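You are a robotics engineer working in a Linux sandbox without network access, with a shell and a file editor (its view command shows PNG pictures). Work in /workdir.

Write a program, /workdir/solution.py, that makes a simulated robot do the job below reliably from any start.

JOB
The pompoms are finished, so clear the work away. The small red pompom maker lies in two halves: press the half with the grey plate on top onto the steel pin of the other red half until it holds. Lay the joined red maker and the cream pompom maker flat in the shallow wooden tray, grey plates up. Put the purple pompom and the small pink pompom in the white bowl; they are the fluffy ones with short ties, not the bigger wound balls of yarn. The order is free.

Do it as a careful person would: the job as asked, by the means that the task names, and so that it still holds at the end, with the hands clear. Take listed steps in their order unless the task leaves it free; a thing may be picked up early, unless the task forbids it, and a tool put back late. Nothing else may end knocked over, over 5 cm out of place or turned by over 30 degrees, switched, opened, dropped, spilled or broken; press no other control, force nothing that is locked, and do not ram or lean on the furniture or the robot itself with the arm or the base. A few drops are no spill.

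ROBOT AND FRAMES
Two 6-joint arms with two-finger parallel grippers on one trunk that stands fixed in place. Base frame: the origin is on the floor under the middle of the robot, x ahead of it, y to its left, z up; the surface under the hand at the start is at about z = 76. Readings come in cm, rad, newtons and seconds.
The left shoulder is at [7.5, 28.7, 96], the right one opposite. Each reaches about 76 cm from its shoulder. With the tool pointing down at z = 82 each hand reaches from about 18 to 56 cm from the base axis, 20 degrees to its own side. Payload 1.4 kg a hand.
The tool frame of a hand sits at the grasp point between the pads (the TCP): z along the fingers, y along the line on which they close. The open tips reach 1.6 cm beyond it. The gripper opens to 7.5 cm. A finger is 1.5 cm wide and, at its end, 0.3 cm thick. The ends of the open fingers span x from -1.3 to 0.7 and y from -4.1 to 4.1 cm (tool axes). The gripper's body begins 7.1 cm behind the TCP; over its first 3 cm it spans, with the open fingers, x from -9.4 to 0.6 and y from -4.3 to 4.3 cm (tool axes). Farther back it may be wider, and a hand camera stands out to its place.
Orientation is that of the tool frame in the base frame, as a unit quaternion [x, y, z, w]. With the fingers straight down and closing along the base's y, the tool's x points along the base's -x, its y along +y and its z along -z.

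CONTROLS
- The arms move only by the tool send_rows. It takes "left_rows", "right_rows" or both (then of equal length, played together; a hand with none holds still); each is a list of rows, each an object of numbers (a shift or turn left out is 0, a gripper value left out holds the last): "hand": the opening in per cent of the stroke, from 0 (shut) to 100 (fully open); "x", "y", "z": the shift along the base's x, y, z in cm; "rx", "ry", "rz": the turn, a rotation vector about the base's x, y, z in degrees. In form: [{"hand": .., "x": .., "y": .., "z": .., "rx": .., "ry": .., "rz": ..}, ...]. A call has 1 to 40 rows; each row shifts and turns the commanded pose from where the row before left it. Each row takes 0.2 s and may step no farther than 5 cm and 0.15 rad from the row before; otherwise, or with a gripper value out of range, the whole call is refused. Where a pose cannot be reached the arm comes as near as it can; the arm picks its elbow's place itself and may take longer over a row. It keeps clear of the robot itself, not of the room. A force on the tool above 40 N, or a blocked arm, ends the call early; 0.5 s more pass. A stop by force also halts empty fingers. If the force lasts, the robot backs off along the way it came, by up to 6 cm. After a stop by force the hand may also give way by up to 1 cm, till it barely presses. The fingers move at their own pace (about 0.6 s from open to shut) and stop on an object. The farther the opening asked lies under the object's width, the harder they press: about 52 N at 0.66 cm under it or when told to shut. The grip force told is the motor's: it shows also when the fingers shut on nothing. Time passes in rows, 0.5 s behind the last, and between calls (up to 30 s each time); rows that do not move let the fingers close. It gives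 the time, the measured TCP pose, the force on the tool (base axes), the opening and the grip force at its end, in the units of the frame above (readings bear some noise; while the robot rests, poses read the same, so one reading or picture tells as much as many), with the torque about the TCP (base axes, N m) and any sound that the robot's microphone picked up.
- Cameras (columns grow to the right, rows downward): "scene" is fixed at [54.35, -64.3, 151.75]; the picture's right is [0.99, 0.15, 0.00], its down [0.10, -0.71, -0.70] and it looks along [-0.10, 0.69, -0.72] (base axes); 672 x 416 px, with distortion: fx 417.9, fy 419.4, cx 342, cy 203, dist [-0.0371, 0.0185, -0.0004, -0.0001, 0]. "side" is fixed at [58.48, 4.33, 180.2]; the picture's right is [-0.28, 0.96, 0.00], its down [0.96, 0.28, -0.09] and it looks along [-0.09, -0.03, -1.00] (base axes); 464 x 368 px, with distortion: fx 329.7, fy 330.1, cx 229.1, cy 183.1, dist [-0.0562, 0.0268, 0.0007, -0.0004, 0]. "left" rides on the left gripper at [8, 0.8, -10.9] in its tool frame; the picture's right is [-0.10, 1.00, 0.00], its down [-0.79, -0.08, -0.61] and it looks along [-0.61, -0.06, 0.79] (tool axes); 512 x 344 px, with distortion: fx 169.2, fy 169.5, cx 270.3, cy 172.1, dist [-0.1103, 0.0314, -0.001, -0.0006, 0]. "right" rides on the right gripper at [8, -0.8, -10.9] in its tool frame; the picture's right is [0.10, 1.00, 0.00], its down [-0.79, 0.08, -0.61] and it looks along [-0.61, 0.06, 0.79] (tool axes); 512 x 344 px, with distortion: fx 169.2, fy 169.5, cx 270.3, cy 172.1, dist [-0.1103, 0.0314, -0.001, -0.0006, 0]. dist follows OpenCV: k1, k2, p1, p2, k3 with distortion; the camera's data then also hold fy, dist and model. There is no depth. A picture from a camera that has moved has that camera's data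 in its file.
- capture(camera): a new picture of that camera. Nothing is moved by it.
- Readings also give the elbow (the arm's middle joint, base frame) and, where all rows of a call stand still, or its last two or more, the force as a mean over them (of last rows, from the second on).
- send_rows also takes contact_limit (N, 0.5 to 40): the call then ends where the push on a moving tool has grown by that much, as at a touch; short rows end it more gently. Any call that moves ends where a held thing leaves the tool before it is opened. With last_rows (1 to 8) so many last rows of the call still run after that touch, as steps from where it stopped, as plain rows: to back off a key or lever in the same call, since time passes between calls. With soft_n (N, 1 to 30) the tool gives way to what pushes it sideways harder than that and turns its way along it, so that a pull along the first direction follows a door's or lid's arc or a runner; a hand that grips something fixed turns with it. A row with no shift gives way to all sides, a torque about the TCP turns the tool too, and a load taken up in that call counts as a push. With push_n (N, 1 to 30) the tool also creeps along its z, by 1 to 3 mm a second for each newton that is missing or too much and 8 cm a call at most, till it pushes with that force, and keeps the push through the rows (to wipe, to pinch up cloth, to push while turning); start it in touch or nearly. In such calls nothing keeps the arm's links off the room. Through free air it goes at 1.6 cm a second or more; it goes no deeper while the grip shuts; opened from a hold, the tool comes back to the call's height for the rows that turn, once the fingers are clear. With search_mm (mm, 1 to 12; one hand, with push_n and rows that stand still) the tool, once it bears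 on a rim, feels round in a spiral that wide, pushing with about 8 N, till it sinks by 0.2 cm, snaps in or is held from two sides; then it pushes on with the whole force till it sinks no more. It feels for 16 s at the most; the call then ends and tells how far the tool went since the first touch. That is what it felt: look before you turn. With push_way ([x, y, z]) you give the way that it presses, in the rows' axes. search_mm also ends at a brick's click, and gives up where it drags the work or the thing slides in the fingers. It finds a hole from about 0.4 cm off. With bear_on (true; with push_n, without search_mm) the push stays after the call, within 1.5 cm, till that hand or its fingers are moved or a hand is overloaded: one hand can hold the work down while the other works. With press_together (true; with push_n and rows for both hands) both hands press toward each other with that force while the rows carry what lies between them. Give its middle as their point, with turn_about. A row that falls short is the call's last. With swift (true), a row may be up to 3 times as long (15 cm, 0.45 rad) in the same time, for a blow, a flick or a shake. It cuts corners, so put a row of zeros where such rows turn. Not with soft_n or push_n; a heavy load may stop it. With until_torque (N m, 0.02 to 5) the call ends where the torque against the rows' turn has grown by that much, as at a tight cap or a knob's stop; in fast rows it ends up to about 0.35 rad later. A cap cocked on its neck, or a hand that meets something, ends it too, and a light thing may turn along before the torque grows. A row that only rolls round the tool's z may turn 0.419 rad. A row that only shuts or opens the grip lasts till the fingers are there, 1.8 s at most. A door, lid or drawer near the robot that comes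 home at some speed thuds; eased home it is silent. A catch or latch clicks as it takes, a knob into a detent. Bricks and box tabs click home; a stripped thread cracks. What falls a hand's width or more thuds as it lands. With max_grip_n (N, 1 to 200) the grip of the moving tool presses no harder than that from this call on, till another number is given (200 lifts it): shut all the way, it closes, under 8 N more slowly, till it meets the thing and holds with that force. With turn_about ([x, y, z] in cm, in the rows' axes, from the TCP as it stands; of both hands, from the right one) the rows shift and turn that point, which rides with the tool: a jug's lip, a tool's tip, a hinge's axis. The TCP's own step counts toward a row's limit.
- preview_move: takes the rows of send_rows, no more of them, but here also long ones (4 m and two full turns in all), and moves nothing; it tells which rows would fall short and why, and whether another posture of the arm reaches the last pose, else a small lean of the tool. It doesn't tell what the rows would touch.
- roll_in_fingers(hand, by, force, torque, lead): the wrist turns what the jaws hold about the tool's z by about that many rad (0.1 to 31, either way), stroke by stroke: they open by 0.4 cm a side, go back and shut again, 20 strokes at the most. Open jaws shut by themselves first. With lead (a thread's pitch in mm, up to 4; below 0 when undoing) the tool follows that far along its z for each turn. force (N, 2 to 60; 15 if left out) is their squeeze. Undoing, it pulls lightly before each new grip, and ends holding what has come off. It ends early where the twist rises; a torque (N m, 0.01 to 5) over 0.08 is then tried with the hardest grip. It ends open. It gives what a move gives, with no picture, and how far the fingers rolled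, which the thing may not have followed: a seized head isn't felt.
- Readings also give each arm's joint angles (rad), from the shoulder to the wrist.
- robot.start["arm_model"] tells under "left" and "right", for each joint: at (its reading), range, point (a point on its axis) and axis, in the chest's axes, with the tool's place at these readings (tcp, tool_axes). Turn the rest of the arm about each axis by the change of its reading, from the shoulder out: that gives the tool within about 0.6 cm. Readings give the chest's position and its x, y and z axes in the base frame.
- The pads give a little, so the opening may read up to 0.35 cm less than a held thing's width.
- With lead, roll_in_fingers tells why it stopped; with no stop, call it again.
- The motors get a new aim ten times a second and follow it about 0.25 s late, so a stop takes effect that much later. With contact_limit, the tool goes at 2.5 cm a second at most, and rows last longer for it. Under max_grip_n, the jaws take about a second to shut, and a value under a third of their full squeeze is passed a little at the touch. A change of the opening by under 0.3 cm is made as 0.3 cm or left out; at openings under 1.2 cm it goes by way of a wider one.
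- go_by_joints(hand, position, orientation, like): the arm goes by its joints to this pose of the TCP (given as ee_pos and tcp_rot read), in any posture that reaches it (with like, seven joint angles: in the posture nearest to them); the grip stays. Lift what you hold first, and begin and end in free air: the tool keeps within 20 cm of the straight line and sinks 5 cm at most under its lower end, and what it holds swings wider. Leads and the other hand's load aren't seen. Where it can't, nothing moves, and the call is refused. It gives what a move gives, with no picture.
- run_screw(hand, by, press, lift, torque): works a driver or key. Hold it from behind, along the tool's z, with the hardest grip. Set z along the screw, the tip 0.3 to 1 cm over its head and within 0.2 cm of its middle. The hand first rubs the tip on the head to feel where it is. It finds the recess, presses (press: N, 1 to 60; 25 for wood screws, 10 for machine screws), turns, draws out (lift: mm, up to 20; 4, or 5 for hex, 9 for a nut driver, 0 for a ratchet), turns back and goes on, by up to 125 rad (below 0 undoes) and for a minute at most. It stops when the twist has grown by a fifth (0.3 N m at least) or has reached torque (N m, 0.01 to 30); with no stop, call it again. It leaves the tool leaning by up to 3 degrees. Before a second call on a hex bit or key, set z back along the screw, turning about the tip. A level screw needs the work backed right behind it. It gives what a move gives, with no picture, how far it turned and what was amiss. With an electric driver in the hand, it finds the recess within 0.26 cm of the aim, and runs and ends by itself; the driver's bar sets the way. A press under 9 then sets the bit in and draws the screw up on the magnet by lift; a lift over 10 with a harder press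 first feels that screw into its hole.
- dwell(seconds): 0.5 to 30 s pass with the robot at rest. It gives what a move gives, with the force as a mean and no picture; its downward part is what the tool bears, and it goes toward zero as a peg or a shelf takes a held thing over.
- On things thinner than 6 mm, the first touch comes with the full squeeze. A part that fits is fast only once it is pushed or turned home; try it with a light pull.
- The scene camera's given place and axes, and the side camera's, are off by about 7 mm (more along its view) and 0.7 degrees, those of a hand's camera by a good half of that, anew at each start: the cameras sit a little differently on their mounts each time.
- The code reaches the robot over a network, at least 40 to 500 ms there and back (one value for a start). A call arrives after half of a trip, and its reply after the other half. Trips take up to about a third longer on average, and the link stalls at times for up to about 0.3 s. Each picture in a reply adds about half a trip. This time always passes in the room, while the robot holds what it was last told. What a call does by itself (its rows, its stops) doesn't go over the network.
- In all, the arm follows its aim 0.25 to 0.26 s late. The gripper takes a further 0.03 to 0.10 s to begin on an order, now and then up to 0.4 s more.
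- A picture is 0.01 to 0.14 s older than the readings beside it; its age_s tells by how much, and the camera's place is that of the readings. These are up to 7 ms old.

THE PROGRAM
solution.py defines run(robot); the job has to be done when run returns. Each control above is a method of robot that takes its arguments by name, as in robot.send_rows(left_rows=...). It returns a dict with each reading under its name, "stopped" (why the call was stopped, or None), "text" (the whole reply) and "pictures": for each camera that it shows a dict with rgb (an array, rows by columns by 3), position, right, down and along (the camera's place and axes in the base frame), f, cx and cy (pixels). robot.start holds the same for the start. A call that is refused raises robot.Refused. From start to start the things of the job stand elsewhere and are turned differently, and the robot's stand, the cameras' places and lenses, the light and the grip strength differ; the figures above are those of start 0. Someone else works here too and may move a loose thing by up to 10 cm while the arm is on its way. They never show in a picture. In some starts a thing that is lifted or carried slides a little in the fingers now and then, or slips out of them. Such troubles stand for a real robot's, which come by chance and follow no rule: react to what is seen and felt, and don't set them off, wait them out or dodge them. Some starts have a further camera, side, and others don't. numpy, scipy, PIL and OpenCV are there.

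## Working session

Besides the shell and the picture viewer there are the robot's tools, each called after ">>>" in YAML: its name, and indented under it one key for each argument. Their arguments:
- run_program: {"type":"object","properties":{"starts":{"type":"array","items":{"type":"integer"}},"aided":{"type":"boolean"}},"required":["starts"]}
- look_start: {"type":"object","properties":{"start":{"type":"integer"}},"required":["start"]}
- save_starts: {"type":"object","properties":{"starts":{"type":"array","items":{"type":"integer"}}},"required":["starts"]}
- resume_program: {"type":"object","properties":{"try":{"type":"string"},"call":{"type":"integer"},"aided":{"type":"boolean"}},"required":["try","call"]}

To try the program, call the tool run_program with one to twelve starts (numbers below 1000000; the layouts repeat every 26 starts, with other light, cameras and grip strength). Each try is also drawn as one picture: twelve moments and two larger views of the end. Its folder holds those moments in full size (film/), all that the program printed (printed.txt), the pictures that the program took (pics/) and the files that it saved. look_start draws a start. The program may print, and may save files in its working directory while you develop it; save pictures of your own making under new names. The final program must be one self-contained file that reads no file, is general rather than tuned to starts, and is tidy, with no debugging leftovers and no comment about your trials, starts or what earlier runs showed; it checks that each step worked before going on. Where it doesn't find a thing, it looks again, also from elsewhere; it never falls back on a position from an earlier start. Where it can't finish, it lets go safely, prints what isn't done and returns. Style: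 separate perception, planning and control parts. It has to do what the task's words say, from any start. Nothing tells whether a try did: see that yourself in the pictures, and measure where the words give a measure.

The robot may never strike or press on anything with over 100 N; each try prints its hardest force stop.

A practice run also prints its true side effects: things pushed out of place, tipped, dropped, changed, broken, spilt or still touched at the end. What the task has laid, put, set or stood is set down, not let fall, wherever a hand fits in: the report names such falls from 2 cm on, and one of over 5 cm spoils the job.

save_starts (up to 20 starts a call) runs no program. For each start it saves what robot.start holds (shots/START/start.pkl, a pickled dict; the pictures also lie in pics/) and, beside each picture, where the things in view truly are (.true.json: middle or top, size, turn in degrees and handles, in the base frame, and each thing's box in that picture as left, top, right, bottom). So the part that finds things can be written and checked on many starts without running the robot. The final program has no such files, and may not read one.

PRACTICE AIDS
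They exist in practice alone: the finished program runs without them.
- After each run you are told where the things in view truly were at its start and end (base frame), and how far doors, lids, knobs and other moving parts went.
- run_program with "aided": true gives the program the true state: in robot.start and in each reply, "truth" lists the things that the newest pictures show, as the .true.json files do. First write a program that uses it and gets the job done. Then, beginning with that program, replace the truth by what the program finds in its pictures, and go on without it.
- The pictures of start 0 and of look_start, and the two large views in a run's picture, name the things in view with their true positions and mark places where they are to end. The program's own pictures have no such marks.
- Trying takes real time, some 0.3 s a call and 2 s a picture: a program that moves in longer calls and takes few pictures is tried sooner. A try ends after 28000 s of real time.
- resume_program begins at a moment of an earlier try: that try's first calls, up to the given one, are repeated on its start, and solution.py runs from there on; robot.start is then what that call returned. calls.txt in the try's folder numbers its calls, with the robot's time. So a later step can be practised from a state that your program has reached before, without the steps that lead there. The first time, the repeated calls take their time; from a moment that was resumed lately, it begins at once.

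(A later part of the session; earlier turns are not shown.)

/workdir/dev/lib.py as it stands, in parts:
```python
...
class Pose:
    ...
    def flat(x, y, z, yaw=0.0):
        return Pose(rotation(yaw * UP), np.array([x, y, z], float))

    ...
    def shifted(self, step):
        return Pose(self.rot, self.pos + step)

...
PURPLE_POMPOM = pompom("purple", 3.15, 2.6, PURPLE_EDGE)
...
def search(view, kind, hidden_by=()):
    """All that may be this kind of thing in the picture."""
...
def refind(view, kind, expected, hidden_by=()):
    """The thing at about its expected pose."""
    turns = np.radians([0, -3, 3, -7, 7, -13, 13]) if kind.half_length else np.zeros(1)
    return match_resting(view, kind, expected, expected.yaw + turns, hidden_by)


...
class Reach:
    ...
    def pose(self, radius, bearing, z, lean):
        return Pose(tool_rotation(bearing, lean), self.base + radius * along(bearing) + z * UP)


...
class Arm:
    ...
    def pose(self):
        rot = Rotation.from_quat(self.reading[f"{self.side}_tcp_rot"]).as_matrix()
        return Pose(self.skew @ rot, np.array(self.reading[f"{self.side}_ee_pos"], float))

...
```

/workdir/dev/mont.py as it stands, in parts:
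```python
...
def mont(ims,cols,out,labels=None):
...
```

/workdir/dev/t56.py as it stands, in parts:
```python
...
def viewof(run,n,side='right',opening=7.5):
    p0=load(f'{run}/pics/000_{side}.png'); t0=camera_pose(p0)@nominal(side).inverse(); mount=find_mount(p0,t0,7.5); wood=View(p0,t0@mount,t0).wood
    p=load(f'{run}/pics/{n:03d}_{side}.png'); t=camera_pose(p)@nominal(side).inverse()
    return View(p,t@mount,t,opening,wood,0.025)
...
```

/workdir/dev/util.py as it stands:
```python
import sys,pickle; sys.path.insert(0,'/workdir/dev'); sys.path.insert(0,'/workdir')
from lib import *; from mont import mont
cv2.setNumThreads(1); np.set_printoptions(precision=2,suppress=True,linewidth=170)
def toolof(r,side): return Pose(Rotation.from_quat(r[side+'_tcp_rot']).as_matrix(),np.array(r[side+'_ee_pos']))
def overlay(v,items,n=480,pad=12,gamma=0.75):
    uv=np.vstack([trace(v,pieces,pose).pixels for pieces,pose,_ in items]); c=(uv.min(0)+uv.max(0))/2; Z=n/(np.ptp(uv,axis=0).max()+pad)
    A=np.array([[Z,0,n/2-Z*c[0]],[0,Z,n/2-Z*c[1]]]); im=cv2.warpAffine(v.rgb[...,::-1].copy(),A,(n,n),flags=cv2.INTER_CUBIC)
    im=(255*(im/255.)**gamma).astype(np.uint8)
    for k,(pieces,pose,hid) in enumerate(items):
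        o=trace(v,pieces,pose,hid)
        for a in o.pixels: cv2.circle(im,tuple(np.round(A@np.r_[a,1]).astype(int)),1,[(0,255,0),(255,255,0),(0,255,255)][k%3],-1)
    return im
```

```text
truly, at the end (base frame, cm): wooden tray top [41.0, 17.2, 76.3], turned 95.0 degrees; pompom middle [69.9, -26.1, 79.4]; bowl top [68.4, -25.9, 76.8], turned 67.0 degrees; pompom middle [64.7, -26.0, 79.9]; cream second upper arch middle [41.3, 24.4, 78.5], turned to 0.0 degrees (shut 0.0, open 180.0); pompom maker half middle [41.5, 23.3, 78.9], turned -10.0 degrees; cream first upper arch middle [41.6, 22.2, 78.5], turned to 0.0 degrees (shut 0.0, open 180.0); cream first lower arch middle [41.6, 22.2, 77.6], turned to 0.0 degrees (shut 0.0, open 180.0); wooden tray middle [41.0, 17.2, 77.5], turned 95.0 degrees; orange first upper arch middle [59.9, 45.4, 78.1], turned to 0.0 degrees (shut 0.0, open 180.0); orange first lower arch middle [59.9, 45.4, 77.2], turned to 0.0 degrees (shut 0.0, open 180.0); pompom maker half middle [38.4, 10.9, 78.9], turned -71.0 degrees; red second upper arch middle [39.0, 11.5, 78.6], turned to 0.0 degrees (shut 0.0, open 180.0); pompom maker half middle [61.5, 45.5, 78.5], turned -98.0 degrees; red first lower arch middle [39.0, 11.5, 77.5], turned to 0.0 degrees (shut 0.0, open 180.0); red first upper arch middle [37.9, 10.4, 78.6], turned to 0.0 degrees (shut 0.0, open 180.0)
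truly, parts that move: red first upper arch turns from 0 (shut) to 180 (open) degrees: 0 at the start, 0 to 0 on the way, 0 at the end; red second upper arch turns from 0 (shut) to 180 (open) degrees: 0 at the start, 0 to 0 on the way, 0 at the end; red second lower arch turns from 0 (shut) to 180 (open) degrees: 0 at the start, 0 to 0 on the way, 0 at the end; red first lower arch turns from 0 (shut) to 180 (open) degrees: 0 at the start, 0 to 0 on the way, 0 at the end; cream first upper arch turns from 0 (shut) to 180 (open) degrees: 0 at the start, 0 to 0 on the way, 0 at the end; cream first lower arch turns from 0 (shut) to 180 (open) degrees: 0 at the start, 0 to 0 on the way, 0 at the end; cream second upper arch turns from 0 (shut) to 180 (open) degrees: 0 at the start, 0 to 0 on the way, 0 at the end; orange first upper arch turns from 0 (shut) to 180 (open) degrees: 0 at the start, 0 to 0 on the way, 0 at the end
Done: both makers lie in the tray and both pompoms in the bowl.

start 509368: the program ran to its end; ended at 601 s after 335 calls; force stops 0; side effects: none; picture: runs/033_start509368/film.png
truly, at the start (base frame, cm): pompom maker middle [32.4, -11.5, 76.8], turned -81.0 degrees; wooden tray top [32.1, 7.7, 76.3], turned -10.0 degrees; pompom middle [60.9, -10.2, 78.6]; bowl top [57.4, -28.2, 76.8], turned 143.0 degrees; pompom middle [48.3, 10.0, 78.0]; red first lower arch middle [31.8, -12.0, 77.1], turned to 0.0 degrees (shut 0.0, open 180.0); red second lower arch middle [33.0, -11.1, 77.1], turned to 0.0 degrees (shut 0.0, open 180.0); wooden tray middle [32.1, 7.7, 77.5], turned -10.0 degrees; pompom maker half middle [36.0, -22.0, 76.8], turned -90.0 degrees; red first upper arch middle [35.3, -22.4, 76.5], turned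 to 0.0 degrees (shut 0.0, open 180.0); red second upper arch middle [36.7, -21.7, 76.5], turned to 0.0 degrees (shut 0.0, open 180.0); cream first upper arch middle [50.9, -4.3, 78.1], turned to 0.0 degrees (shut 0.0, open 180.0); pompom maker half middle [52.0, -4.0, 78.5], turned -90.0 degrees; cream first lower arch middle [50.9, -4.3, 77.2], turned to 0.0 degrees (shut 0.0, open 180.0); cream second upper arch middle [53.1, -3.7, 78.1], turned to 0.0 degrees (shut 0.0, open 180.0); cream second lower arch middle [53.1, -3.7, 77.2], turned to 0.0 degrees (shut 0.0, open 180.0)
truly, at the end (base frame, cm): pompom maker middle [26.5, 9.3, 77.2], turned 131.0 degrees; wooden tray top [32.1, 7.7, 76.3], turned -10.0 degrees; pompom maker middle [38.5, 6.7, 77.2], turned -130.0 degrees; pompom middle [58.9, -28.3, 79.4]; pompom middle [53.6, -28.4, 80.2]; orange first upper arch middle [49.9, 40.4, 78.1], turned to 0.0 degrees (shut 0.0, open 180.0); orange first lower arch middle [49.9, 40.4, 77.2], turned to 0.0 degrees (shut 0.0, open 180.0); pompom maker half middle [51.5, 40.5, 78.5], turned -98.0 degrees; comb middle [47.5, 58.0, 76.2], turned -82.0 degrees; pompom maker middle [51.5, 40.5, 76.8], turned -98.0 degrees; orange second upper arch middle [53.1, 40.6, 78.1], turned to -0.0 degrees (shut 0.0, open 180.0); orange second lower arch middle [53.1, 40.6, 77.2], turned to -0.0 degrees (shut 0.0, open 180.0); index card middle [47.5, -65.5, 76.1], turned -87.0 degrees; red second upper arch middle [26.6, 10.0, 78.6], turned to 0.0 degrees (shut 0.0, open 180.0); pompom maker half middle [26.5, 9.3, 78.9], turned -40.0 degrees; red first lower arch middle [26.7, 10.0, 77.5], turned to 0.0 degrees (shut 0.0, open 180.0)
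truly, parts that move: red first lower arch turns from 0 (shut) to 180 (open) degrees: 0 at the start, 0 to 0 on the way, 0 at the end; red second lower arch turns from 0 (shut) to 180 (open) degrees: 0 at the start, 0 to 0 on the way, 0 at the end; red first upper arch turns from 0 (shut) to 180 (open) degrees: 0 at the start, 0 to 0 on the way, 0 at the end; red second upper arch turns from 0 (shut) to 180 (open) degrees: 0 at the start, 0 to 0 on the way, 0 at the end; cream first upper arch turns from 0 (shut) to 180 (open) degrees: 0 at the start, 0 to 0 on the way, 0 at the end; cream first lower arch turns from 0 (shut) to 180 (open) degrees: 0 at the start, 0 to 0 on the way, 0 at the end; cream second upper arch turns from 0 (shut) to 180 (open) degrees: 0 at the start, 0 to 0 on the way, 0 at the end; cream second lower arch turns from 0 (shut) to 180 (open) degrees: 0 at the start, 0 to 0 on the way, 0 at the end
Done: both makers lie in the tray and both pompoms in the bowl.

start 37002: the program ran to its end; ended at 722 s after 513 calls; force stops 0; side effects: none; picture: runs/033_start37002/film.png
truly, at the start (base frame, cm): pompom maker middle [46.6, -2.3, 76.8], turned 54.0 degrees; wooden tray top [32.1, 37.0, 76.3], turned 116.0 degrees; pompom middle [65.9, -0.2, 78.6]; bowl top [60.0, -22.1, 76.8], turned 24.0 degrees; pompom middle [53.3, 20.0, 78.0]; pompom maker half middle [41.0, -12.0, 76.8], turned -90.0 degrees; red first upper arch middle [40.3, -12.4, 76.5], turned to 0.0 degrees (shut 0.0, open 180.0); red second upper arch middle [41.7, -11.7, 76.5], turned to 0.0 degrees (shut 0.0, open 180.0); wooden tray middle [32.1, 37.0, 77.5], turned 116.0 degrees; red second lower arch middle [45.8, -2.2, 77.1], turned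 to 0.0 degrees (shut 0.0, open 180.0); red first lower arch middle [47.4, -2.4, 77.1], turned to 0.0 degrees (shut 0.0, open 180.0); cream first upper arch middle [55.9, 5.7, 78.1], turned to 0.0 degrees (shut 0.0, open 180.0); pompom maker half middle [57.0, 6.0, 78.5], turned -90.0 degrees; cream first lower arch middle [55.9, 5.7, 77.2], turned to 0.0 degrees (shut 0.0, open 180.0); pompom tie middle [58.0, 17.3, 76.4]; cream second upper arch middle [58.1, 6.3, 78.1], turned to 0.0 degrees (shut 0.0, open 180.0)
truly, at the end (base frame, cm): wooden tray top [32.1, 37.0, 76.3], turned 116.0 degrees; pompom middle [61.9, -21.7, 79.6]; bowl top [60.0, -22.1, 76.8], turned 24.0 degrees; pompom middle [56.8, -22.2, 79.5]; pompom maker half middle [29.3, 42.5, 78.9], turned -34.0 degrees; red second upper arch middle [29.3, 43.2, 78.6], turned to 0.0 degrees (shut 0.0, open 180.0); red first upper arch middle [29.2, 41.7, 78.6], turned to 0.0 degrees (shut 0.0, open 180.0); red first lower arch middle [29.4, 43.2, 77.5], turned to 0.0 degrees (shut 0.0, open 180.0); red second lower arch middle [29.1, 41.7, 77.5], turned to 0.0 degrees (shut 0.0, open 180.0); wooden tray middle [32.1, 37.0, 77.5], turned 116.0 degrees; cream second upper arch middle [34.5, 32.6, 78.5], turned to 0.0 degrees (shut 0.0, open 180.0); pompom maker half middle [34.8, 31.5, 78.9], turned -3.0 degrees; cream second lower arch middle [34.5, 32.6, 77.6], turned to 0.0 degrees (shut 0.0, open 180.0); cream first upper arch middle [35.0, 30.4, 78.5], turned to 0.0 degrees (shut 0.0, open 180.0); cream first lower arch middle [35.0, 30.4, 77.6], turned to 0.0 degrees (shut 0.0, open 180.0); orange first upper arch middle [54.9, 50.4, 78.1], turned to 0.0 degrees (shut 0.0, open 180.0)
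truly, parts that move: red first upper arch turns from 0 (shut) to 180 (open) degrees: 0 at the start, 0 to 0 on the way, 0 at the end; red second upper arch turns from 0 (shut) to 180 (open) degrees: 0 at the start, 0 to 0 on the way, 0 at the end; red second lower arch turns from 0 (shut) to 180 (open) degrees: 0 at the start, 0 to 0 on the way, 0 at the end; red first lower arch turns from 0 (shut) to 180 (open) degrees: 0 at the start, 0 to 0 on the way, 0 at the end; cream first upper arch turns from 0 (shut) to 180 (open) degrees: 0 at the start, 0 to 0 on the way, 0 at the end; cream first lower arch turns from 0 (shut) to 180 (open) degrees: 0 at the start, 0 to 0 on the way, 0 at the end; cream second upper arch turns from 0 (shut) to 180 (open) degrees: 0 at the start, 0 to 0 on the way, 0 at the end; cream second lower arch turns from 0 (shut) to 180 (open) degrees: 0 at the start, 0 to 0 on the way, 0 at the end
Done: both makers lie in the tray and both pompoms in the bowl.

start 615686: the program ran to its end; ended at 693 s after 465 calls; force stops 0; side effects: none; picture: runs/033_start615686/film.png
truly, at the start (base frame, cm): pompom maker middle [36.1, -0.2, 76.8], turned 121.0 degrees; wooden tray top [41.3, 24.5, 76.3], turned 156.0 degrees; pompom middle [70.9, -5.2, 78.6]; bowl top [63.8, -27.1, 76.8], turned -73.0 degrees; pompom middle [58.3, 15.0, 78.0]; red second lower arch middle [35.7, -0.9, 77.1], turned to 0.0 degrees (shut 0.0, open 180.0); red first lower arch middle [36.5, 0.4, 77.1], turned to 0.0 degrees (shut 0.0, open 180.0); pompom maker half middle [46.0, -17.0, 76.8], turned -90.0 degrees; red first upper arch middle [45.3, -17.4, 76.5], turned to 0.0 degrees (shut 0.0, open 180.0); wooden tray middle [41.3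, 24.5, 77.5], turned 156.0 degrees; red second upper arch middle [46.7, -16.7, 76.5], turned to 0.0 degrees (shut 0.0, open 180.0); cream first upper arch middle [60.9, 0.7, 78.1], turned to 0.0 degrees (shut 0.0, open 180.0); pompom maker half middle [62.0, 1.0, 78.5], turned -90.0 degrees; cream first lower arch middle [60.9, 0.7, 77.2], turned to 0.0 degrees (shut 0.0, open 180.0)
truly, at the end (base frame, cm): wooden tray top [41.3, 24.5, 76.3], turned 156.0 degrees; pompom middle [65.4, -27.2, 79.6]; bowl top [63.8, -27.1, 76.8], turned -73.0 degrees; pompom middle [60.3, -27.0, 80.1]; pompom maker half middle [36.0, 27.2, 78.9], turned -113.0 degrees; red first upper arch middle [35.2, 27.1, 78.6], turned to 0.0 degrees (shut 0.0, open 180.0); red second upper arch middle [36.7, 27.2, 78.6], turned to 0.0 degrees (shut 0.0, open 180.0); red second lower arch middle [35.2, 27.0, 77.5], turned to 0.0 degrees (shut 0.0, open 180.0); red first lower arch middle [36.7, 27.3, 77.5], turned to 0.0 degrees (shut 0.0, open 180.0); wooden tray middle [41.3, 24.5, 77.5], turned 156.0 degrees; pompom maker half middle [45.7, 21.2, 78.9], turned -69.0 degrees; cream first upper arch middle [44.8, 20.5, 78.5], turned to 0.0 degrees (shut 0.0, open 180.0); cream second upper arch middle [46.6, 21.9, 78.5], turned to 0.0 degrees (shut 0.0, open 180.0); cream first lower arch middle [44.8, 20.6, 77.6], turned to 0.0 degrees (shut 0.0, open 180.0); cream second lower arch middle [46.6, 21.9, 77.6], turned to 0.0 degrees (shut 0.0, open 180.0); orange first upper arch middle [59.9, 45.4, 78.1], turned to 0.0 degrees (shut 0.0, open 180.0)
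truly, parts that move: red second lower arch turns from 0 (shut) to 180 (open) degrees: 0 at the start, 0 to 0 on the way, 0 at the end; red first lower arch turns from 0 (shut) to 180 (open) degrees: 0 at the start, 0 to 0 on the way, 0 at the end; red first upper arch turns from 0 (shut) to 180 (open) degrees: 0 at the start, 0 to 0 on the way, 0 at the end; red second upper arch turns from 0 (shut) to 180 (open) degrees: 0 at the start, 0 to 0 on the way, 0 at the end; cream first upper arch turns from 0 (shut) to 180 (open) degrees: 0 at the start, 0 to 0 on the way, 0 at the end; cream first lower arch turns from 0 (shut) to 180 (open) degrees: 0 at the start, 0 to 0 on the way, 0 at the end; orange first upper arch turns from 0 (shut) to 180 (open) degrees: 0 at the start, 0 to 0 on the way, 0 at the end; orange first lower arch turns from 0 (shut) to 180 (open) degrees: 0 at the start, 0 to 0 on the way, 0 at the end
Looking again: the pin half does not show under the hand.
Done: both makers lie in the tray and both pompoms in the bowl.

start 707235: the program ran to its end; ended at 596 s after 432 calls; force stops 0; side effects: none; picture: runs/033_start707235/film.png
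truly, at the start (base frame, cm): pompom maker middle [52.8, 4.7, 76.8], turned 95.0 degrees; wooden tray top [39.4, 25.9, 76.3], turned -127.0 degrees; pompom maker middle [62.0, -4.0, 76.8], turned -90.0 degrees; pompom middle [70.9, -10.2, 78.6]; bowl top [72.1, -28.6, 76.8], turned -34.0 degrees; pompom middle [58.3, 10.0, 78.0]; pompom maker half middle [46.0, -22.0, 76.8], turned -90.0 degrees; red first upper arch middle [45.3, -22.4, 76.5], turned to 0.0 degrees (shut 0.0, open 180.0); red second upper arch middle [46.7, -21.7, 76.5], turned to 0.0 degrees (shut 0.0, open 180.0); wooden tray middle [39.4, 25.9, 77.5], turned -127.0 degrees; red second lower arch middle [52.2, 4.3, 77.1], turned to 0.0 degrees (shut 0.0, open 180.0); red first lower arch middle [53.4, 5.1, 77.1], turned to 0.0 degrees (shut 0.0, open 180.0); cream first upper arch middle [60.9, -4.3, 78.1], turned to 0.0 degrees (shut 0.0, open 180.0); orange first upper arch middle [59.9, 40.4, 78.1], turned to 0.0 degrees (shut 0.0, open 180.0); pompom maker half middle [62.0, -4.0, 78.5], turned -90.0 degrees; cream first lower arch middle [60.9, -4.3, 77.2], turned to 0.0 degrees (shut 0.0, open 180.0)
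truly, at the end (base frame, cm): pompom maker middle [43.2, 31.1, 77.2], turned -97.0 degrees; wooden tray top [39.4, 25.9, 76.3], turned -127.0 degrees; pompom middle [73.9, -29.0, 79.7]; bowl top [72.1, -28.6, 76.8], turned -34.0 degrees; pompom middle [68.9, -28.8, 79.6]; pompom maker half middle [43.2, 31.1, 78.9], turned 83.0 degrees; red second upper arch middle [42.5, 30.9, 78.6], turned to 0.0 degrees (shut 0.0, open 180.0); red first upper arch middle [43.9, 31.4, 78.6], turned to 0.0 degrees (shut 0.0, open 180.0); red first lower arch middle [42.5, 30.9, 77.5], turned to 0.0 degrees (shut 0.0, open 180.0); red second lower arch middle [43.9, 31.4, 77.5], turned to 0.0 degrees (shut 0.0, open 180.0); pompom maker half middle [36.1, 21.9, 78.9], turned -66.0 degrees; wooden tray middle [39.4, 25.9, 77.5], turned -127.0 degrees; cream second upper arch middle [37.0, 22.6, 78.5], turned to 0.0 degrees (shut 0.0, open 180.0); cream first upper arch middle [35.3, 21.1, 78.5], turned to 0.0 degrees (shut 0.0, open 180.0); cream second lower arch middle [37.0, 22.6, 77.6], turned to 0.0 degrees (shut 0.0, open 180.0); cream first lower arch middle [35.3, 21.1, 77.6], turned to 0.0 degrees (shut 0.0, open 180.0)
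truly, parts that move: red first upper arch turns from 0 (shut) to 180 (open) degrees: 0 at the start, 0 to 0 on the way, 0 at the end; red second upper arch turns from 0 (shut) to 180 (open) degrees: 0 at the start, 0 to 0 on the way, 0 at the end; red second lower arch turns from 0 (shut) to 180 (open) degrees: 0 at the start, 0 to 0 on the way, 0 at the end; red first lower arch turns from 0 (shut) to 180 (open) degrees: 0 at the start, 0 to 0 on the way, 0 at the end; cream first upper arch turns from 0 (shut) to 180 (open) degrees: 0 at the start, 0 to 0 on the way, 0 at the end; orange first upper arch turns from 0 (shut) to 180 (open) degrees: 0 at the start, 0 to 0 on the way, 0 at the end; cream first lower arch turns from 0 (shut) to 180 (open) degrees: 0 at the start, 0 to 0 on the way, 0 at the end; orange first lower arch turns from 0 (shut) to 180 (open) degrees: 0 at the start, 0 to 0 on the way, 0 at the end
Done: both makers lie in the tray and both pompoms in the bowl.

start 283049: the program ran to its end; ended at 569 s after 385 calls; force stops 0; side effects: none; picture: runs/033_start283049/film.png
truly, at the start (base frame, cm): pompom maker middle [37.6, -3.6, 76.8], turned 134.0 degrees; wooden tray top [37.8, 13.5, 76.3], turned 11.0 degrees; pompom middle [70.9, -5.2, 78.6]; bowl top [59.0, -19.0, 76.8], turned 100.0 degrees; pompom middle [58.3, 15.0, 78.0]; wooden tray middle [37.8, 13.5, 77.5], turned 11.0 degrees; red second lower arch middle [37.4, -4.3, 77.1], turned to 0.0 degrees (shut 0.0, open 180.0); red first lower arch middle [37.8, -2.9, 77.1], turned to 0.0 degrees (shut 0.0, open 180.0); pompom maker half middle [46.0, -17.0, 76.8], turned -90.0 degrees; red first upper arch middle [45.3, -17.4, 76.5], turned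 to 0.0 degrees (shut 0.0, open 180.0); red second upper arch middle [46.7, -16.7, 76.5], turned to 0.0 degrees (shut 0.0, open 180.0); cereal bowl middle [59.0, -19.0, 79.4], turned 100.0 degrees; cream first upper arch middle [60.9, 0.7, 78.1], turned to 0.0 degrees (shut 0.0, open 180.0); pompom maker half middle [62.0, 1.0, 78.5], turned -90.0 degrees; cream first lower arch middle [60.9, 0.7, 77.2], turned to 0.0 degrees (shut 0.0, open 180.0); cream second upper arch middle [63.1, 1.3, 78.1], turned to 0.0 degrees (shut 0.0, open 180.0)
truly, at the end (base frame, cm): pompom maker middle [32.5, 12.8, 77.2], turned -32.0 degrees; wooden tray top [37.8, 13.5, 76.3], turned 11.0 degrees; pompom middle [60.1, -19.8, 79.4]; bowl top [59.0, -19.0, 76.8], turned 100.0 degrees; pompom middle [55.3, -17.7, 80.0]; red first upper arch middle [32.6, 13.5, 78.6], turned to 0.0 degrees (shut 0.0, open 180.0); pompom maker half middle [32.5, 12.8, 78.9], turned 145.0 degrees; red second lower arch middle [32.6, 13.5, 77.5], turned to 0.0 degrees (shut 0.0, open 180.0); red second upper arch middle [32.4, 12.0, 78.6], turned to 0.0 degrees (shut 0.0, open 180.0); red first lower arch middle [32.4, 12.0, 77.5], turned to 0.0 degrees (shut 0.0, open 180.0); wooden tray middle [37.8, 13.5, 77.5], turned 11.0 degrees; orange first upper arch middle [59.9, 45.4, 78.1], turned to 0.0 degrees (shut 0.0, open 180.0); cream first upper arch middle [43.5, 15.1, 78.5], turned to 0.0 degrees (shut 0.0, open 180.0); pompom maker half middle [44.7, 15.0, 78.9], turned -112.0 degrees; orange first lower arch middle [59.9, 45.4, 77.2], turned to 0.0 degrees (shut 0.0, open 180.0); cream first lower arch middle [43.5, 15.1, 77.6], turned to 0.0 degrees (shut 0.0, open 180.0)
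truly, parts that move: red second lower arch turns from 0 (shut) to 180 (open) degrees: 0 at the start, 0 to 0 on the way, 0 at the end; red first lower arch turns from 0 (shut) to 180 (open) degrees: 0 at the start, 0 to 0 on the way, 0 at the end; red first upper arch turns from 0 (shut) to 180 (open) degrees: 0 at the start, 0 to 0 on the way, 0 at the end; red second upper arch turns from 0 (shut) to 180 (open) degrees: 0 at the start, 0 to 0 on the way, 0 at the end; cream first upper arch turns from 0 (shut) to 180 (open) degrees: 0 at the start, 0 to 0 on the way, 0 at the end; cream first lower arch turns from 0 (shut) to 180 (open) degrees: 0 at the start, 0 to 0 on the way, 0 at the end; cream second upper arch turns from 0 (shut) to 180 (open) degrees: 0 at the start, 0 to 0 on the way, 0 at the end; orange first upper arch turns from 0 (shut) to 180 (open) degrees: 0 at the start, 0 to 0 on the way, 0 at the end
Done: both makers lie in the tray and both pompoms in the bowl.
```

View /workdir/runs/033_start919070/film.png

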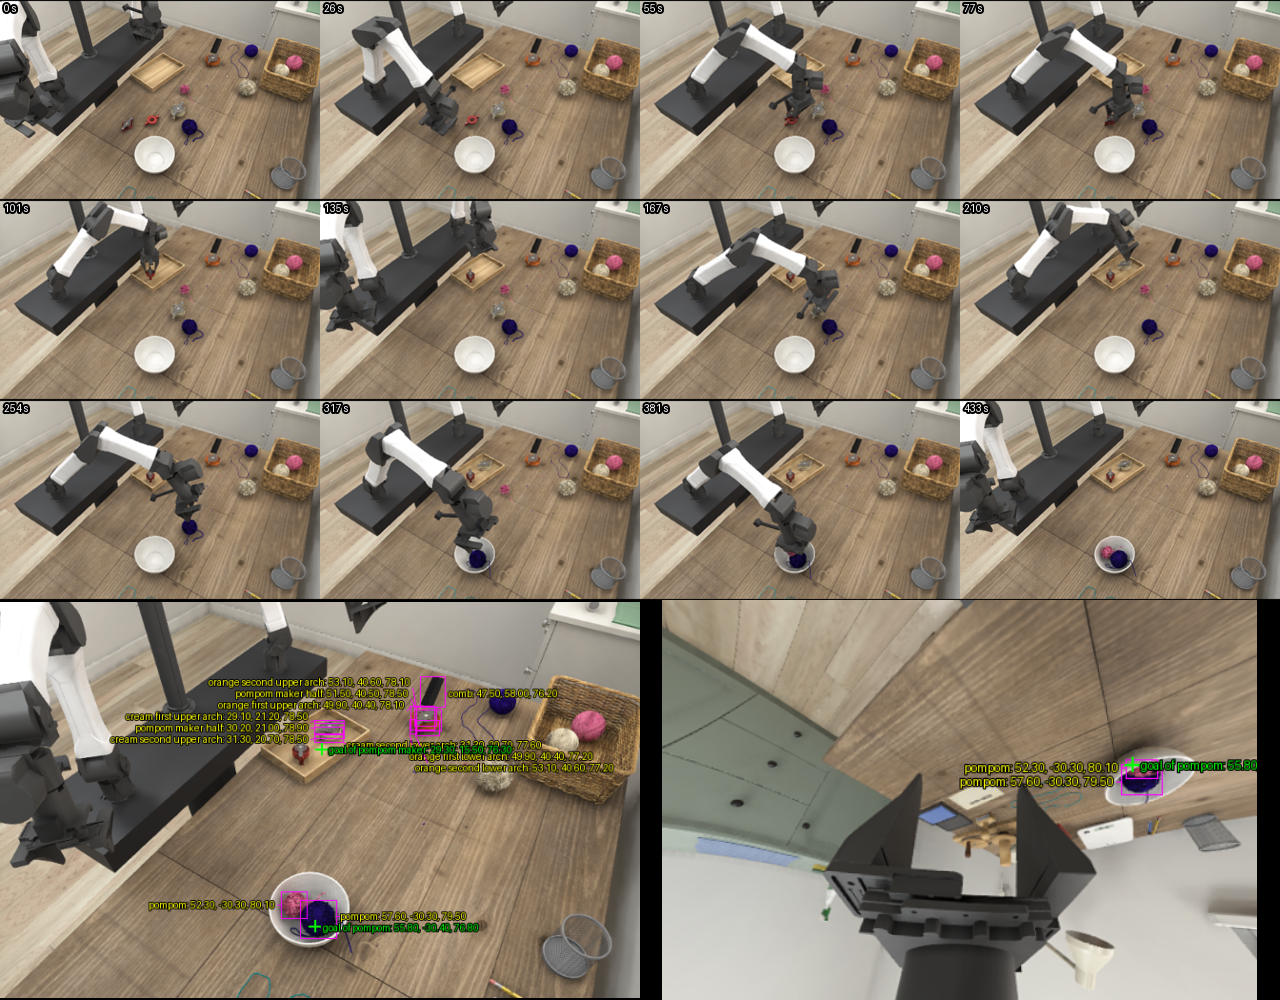

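```bash
cd /workdir && for s in 335737 615686; do echo == $s; ls runs/033_start$s/pics | grep png | tr '\n' ' '; echo; ls runs/033_start$s/film; done; cat dev/mont.py
```

```text
== 335737
000_left.png 000_right.png 000_scene.png 000_side.png 005_scene.png 006_side.png 009_right.png 014_right.png 028_right.png 031_right.png 033_right.png 056_scene.png 057_side.png 061_left.png 067_left.png 087_left.png 090_left.png 097_left.png 100_left.png 103_left.png 123_left.png 133_left.png 136_left.png 143_left.png 159_left.png 161_scene.png 162_side.png 166_left.png 170_left.png 191_left.png 193_left.png 202_left.png 218_left.png 220_scene.png 221_side.png 225_right.png 228_right.png 231_right.png 233_right.png 240_scene.png 241_side.png 245_left.png 249_left.png 252_left.png 282_left.png 284_left.png 314_right.png 317_scene.png 318_side.png 320_left.png 323_left.png 346_left.png 348_left.png 375_right.png 378_scene.png 379_side.png 381_left.png 385_right.png 
00_0s.png
01_28s.png
02_55s.png
03_93s.png
04_121s.png
05_150s.png
06_188s.png
07_239s.png
08_294s.png
09_384s.png
10_472s.png
11_554s.png
== 615686
000_left.png 000_right.png 000_scene.png 000_side.png 005_scene.png 006_side.png 009_right.png 015_right.png 033_right.png 037_right.png 048_right.png 064_right.png 065_right.png 068_right.png 072_right.png 093_scene.png 094_side.png 097_right.png 102_right.png 117_right.png 119_right.png 131_right.png 134_right.png 150_right.png 161_right.png 163_right.png 170_right.png 189_scene.png 190_side.png 193_left.png 197_left.png 218_left.png 221_left.png 229_left.png 244_left.png 247_scene.png 248_side.png 252_right.png 254_right.png 259_right.png 293_right.png 295_right.png 305_right.png 322_left.png 324_scene.png 325_side.png 328_right.png 330_right.png 333_right.png 337_right.png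 365_right.png 367_right.png 394_right.png 396_scene.png 397_side.png 400_left.png 404_left.png 426_left.png 428_left.png 446_scene.png 447_side.png 450_right.png 453_right.png 476_right.png 478_right.png 499_right.png 501_scene.png 502_side.png 504_left.png 507_right.png 
00_0s.png
01_39s.png
02_68s.png
03_103s.png
04_137s.png
05_194s.png
06_238s.png
07_316s.png
08_392s.png
09_531s.png
10_608s.png
11_693s.png
import cv2,sys,numpy as np,pickle
def mont(ims,cols,out,labels=None):
    h=max(i.shape[0] for i in ims); w=max(i.shape[1] for i in ims)
    rows=(len(ims)+cols-1)//cols
    M=np.zeros((rows*h,cols*w,3),np.uint8)
    for k,i in enumerate(ims):
        i=i.copy()
        if i.ndim==2: i=cv2.cvtColor(i,cv2.COLOR_GRAY2BGR)
        if labels: cv2.putText(i,str(labels[k]),(3,16),0,0.55,(0,255,255),2)
        M[k//cols*h:k//cols*h+i.shape[0],k%cols*w:k%cols*w+i.shape[1]]=i
    cv2.imwrite(out,M)
```

```bash
cd /workdir/dev && python3 - <<'EOF'
from t56 import *
import glob,os
ims=[];lab=[]
for s,names in ((335737,['225_right','228_right','231_right','233_right','245_left','249_left']),(615686,['048_right','064_right','065_right','068_right','072_right','134_right'])):
    for n in names: ims.append(cv2.imread(f'/workdir/runs/033_start{s}/pics/{n}.png')); lab.append(f'{s} {n}')
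mont(ims,3,'/workdir/v/s.png',lab)
ims=[];lab=[]
for r in sorted(glob.glob('/workdir/runs/033_*')):
    f=sorted(glob.glob(r+'/pics/*.png'))[-2]; im=cv2.imread(f); ims.append(cv2.resize(im[10:230,100:420],None,fx=1.25,fy=1.25,interpolation=cv2.INTER_CUBIC)); lab.append(r[-6:]+' '+os.path.basename(f))
mont(ims,4,'/workdir/v/t.png',lab)
run='/workdir/runs/033_start335737'
for n,side in ((225,'right'),(228,'right'),(231,'right'),(233,'right'),(245,'left'),(249,'left'),(252,'left')):
    v=viewof(run,n,side); k=PURPLE_POMPOM; ss=search(v,k); print(n,'tool',v.tool.pos,'cam',v.camera.pos)
    for s in ss:
        if s.score>0.05: print('   ',s.pose.pos,round(s.score,2),round(s.seen_share,2))
    for d in ([0,0,0],[1,0,0],[-1,0,0],[0,1,0],[0,-1,0],[0,0,1],[0,0,2]):
        s=refind(v,k,Pose.flat(65.9,-0.2,77).shifted(np.array(d,float))); print('      from',d,s.pose.pos,round(s.score,2),round(s.seen_share,2))
EOF
```

```text
225 tool [65.44 -1.66 88.61] cam [54.41 -8.87 89.39]
    [65.56 -0.21 75.94] 0.91 1.0
    [75.4  68.88 76.3 ] 0.68 1.0
    [68.78  2.17 75.76] 0.11 1.0
    [75.21 67.95 76.31] 0.72 1.0
    [65.56 -0.25 75.94] 0.91 1.0
      from [0, 0, 0] [65.54 -0.26 76.  ] 0.94 1.0
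      from [1, 0, 0] [65.58 -0.2  75.93] 0.92 1.0
      from [-1, 0, 0] [65.52 -0.22 76.  ] 0.94 1.0
      from [0, 1, 0] [65.51 -0.26 76.  ] 0.94 1.0
      from [0, -1, 0] [65.47 -0.25 76.01] 0.94 1.0
      from [0, 0, 1] [65.49 -0.25 76.  ] 0.95 1.0
      from [0, 0, 2] [65.48 -0.32 75.99] 0.95 1.0
228 tool [65.16 -0.79 84.68] cam [54.21 -8.11 85.66]
    [65.03 -0.56 75.82] 0.57 1.0
    [75.75 69.45 76.29] 0.6 1.0
    [71.03  3.01 74.34] 0.35 1.0
    [74.21 63.93 76.33] 0.85 1.0
    [74.75 65.87 76.31] 0.78 1.0
    [67.12  0.44 75.19] 0.51 1.0
      from [0, 0, 0] [64.8  -0.8  75.92] 0.57 1.0
      from [1, 0, 0] [64.85 -0.73 75.9 ] 0.58 1.0
      from [-1, 0, 0] [64.6  -0.9  75.98] 0.56 1.0
      from [0, 1, 0] [64.88 -0.73 75.91] 0.58 1.0
      from [0, -1, 0] [64.77 -0.8  75.92] 0.57 1.0
      from [0, 0, 1] [67.46  1.82 76.42] 0.39 1.0
      from [0, 0, 2] [66.11  0.43 77.21] 0.39 1.0
231 tool [64.66 -0.84 83.84] cam [53.66 -8.07 84.78]
    [76.34 71.3  76.26] 0.58 1.0
    [75.95 69.97 76.28] 0.64 1.0
    [74.73 65.58 76.33] 0.85 1.0
    [75.   66.66 76.32] 0.81 1.0
      from [0, 0, 0] [64.4  -1.08 76.  ] 0.0 1.0
      from [1, 0, 0] [64.75 -0.85 75.93] 0.0 1.0
      from [-1, 0, 0] [64.16 -1.23 76.06] 0.0 1.0
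      from [0, 1, 0] [64.79 -0.83 75.91] 0.0 1.0
      from [0, -1, 0] [63.95 -1.37 76.15] 0.0 1.0
      from [0, 0, 1] [78.81  4.43 76.67] 0.0 1.0
      from [0, 0, 2] [74.72  5.11 76.95] 0.0 1.0
233 tool [58.51 -4.19 87.62] cam [ 47.49 -11.39  88.66]
    [64.94 -1.16 75.78] 0.1 1.0
    [76.07 68.61 76.26] 0.76 1.0
    [74.95 65.44 76.3 ] 0.86 1.0
    [75.8  67.89 76.27] 0.79 1.0
    [66.27 -0.47 75.41] 0.3 1.0
      from [0, 0, 0] [64.58 -1.38 75.93] 0.09 1.0
      from [1, 0, 0] [64.88 -1.22 75.78] 0.11 1.0
      from [-1, 0, 0] [64.82 -1.23 75.82] 0.07 1.0
      from [0, 1, 0] [64.75 -1.3  75.86] 0.06 1.0
      from [0, -1, 0] [64.65 -1.34 75.89] 0.06 1.0
      from [0, 0, 1] [64.85 -1.22 75.81] 0.08 1.0
      from [0, 0, 2] [68.47  2.07 76.69] 0.27 1.0
245 tool [65.57  0.22 88.71] cam [53.97  7.86 89.51]
    [66.08 -0.06 76.26] 0.97 1.0
    [68.04 -1.67 75.12] 0.18 1.0
    [66.03 -0.04 76.25] 0.97 1.0
      from [0, 0, 0] [66.08 -0.07 76.25] 0.97 1.0
      from [1, 0, 0] [66.06 -0.08 76.26] 0.97 1.0
      from [-1, 0, 0] [66.07 -0.07 76.26] 0.97 1.0
      from [0, 1, 0] [66.   -0.01 76.25] 0.97 1.0
      from [0, -1, 0] [66.02 -0.1  76.26] 0.97 1.0
      from [0, 0, 1] [66.03 -0.08 76.29] 0.98 1.0
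      from [0, 0, 2] [66.03 -0.12 76.29] 0.98 1.0
249 tool [65.28  0.13 84.75] cam [53.73  7.82 85.74]
    [66.26 -0.37 76.06] 0.95 1.0
    [66.23 -0.33 76.05] 0.95 1.0
      from [0, 0, 0] [66.22 -0.35 76.1 ] 0.96 1.0
      from [1, 0, 0] [66.22 -0.35 76.09] 0.96 1.0
      from [-1, 0, 0] [66.23 -0.32 76.1 ] 0.97 1.0
      from [0, 1, 0] [66.17 -0.32 76.08] 0.96 1.0
      from [0, -1, 0] [66.19 -0.33 76.09] 0.96 1.0
      from [0, 0, 1] [62.83  2.22 78.27] 0.22 1.0
      from [0, 0, 2] [64.16  0.79 77.89] 0.59 1.0
252 tool [65.79 -0.16 84.62] cam [54.24  7.54 85.59]
    [66.14 -0.34 76.05] 0.95 1.0
    [68.92 -2.69 75.15] 0.11 1.0
    [66.11 -0.35 76.05] 0.95 1.0
      from [0, 0, 0] [66.08 -0.3  76.08] 0.97 1.0
      from [1, 0, 0] [66.09 -0.3  76.08] 0.97 1.0
      from [-1, 0, 0] [66.08 -0.31 76.08] 0.97 1.0
      from [0, 1, 0] [66.14 -0.31 76.09] 0.97 1.0
      from [0, -1, 0] [66.08 -0.32 76.09] 0.97 1.0
      from [0, 0, 1] [63.82  1.76 78.07] 0.43 1.0
      from [0, 0, 2] [64.29  0.75 77.78] 0.58 1.0
```

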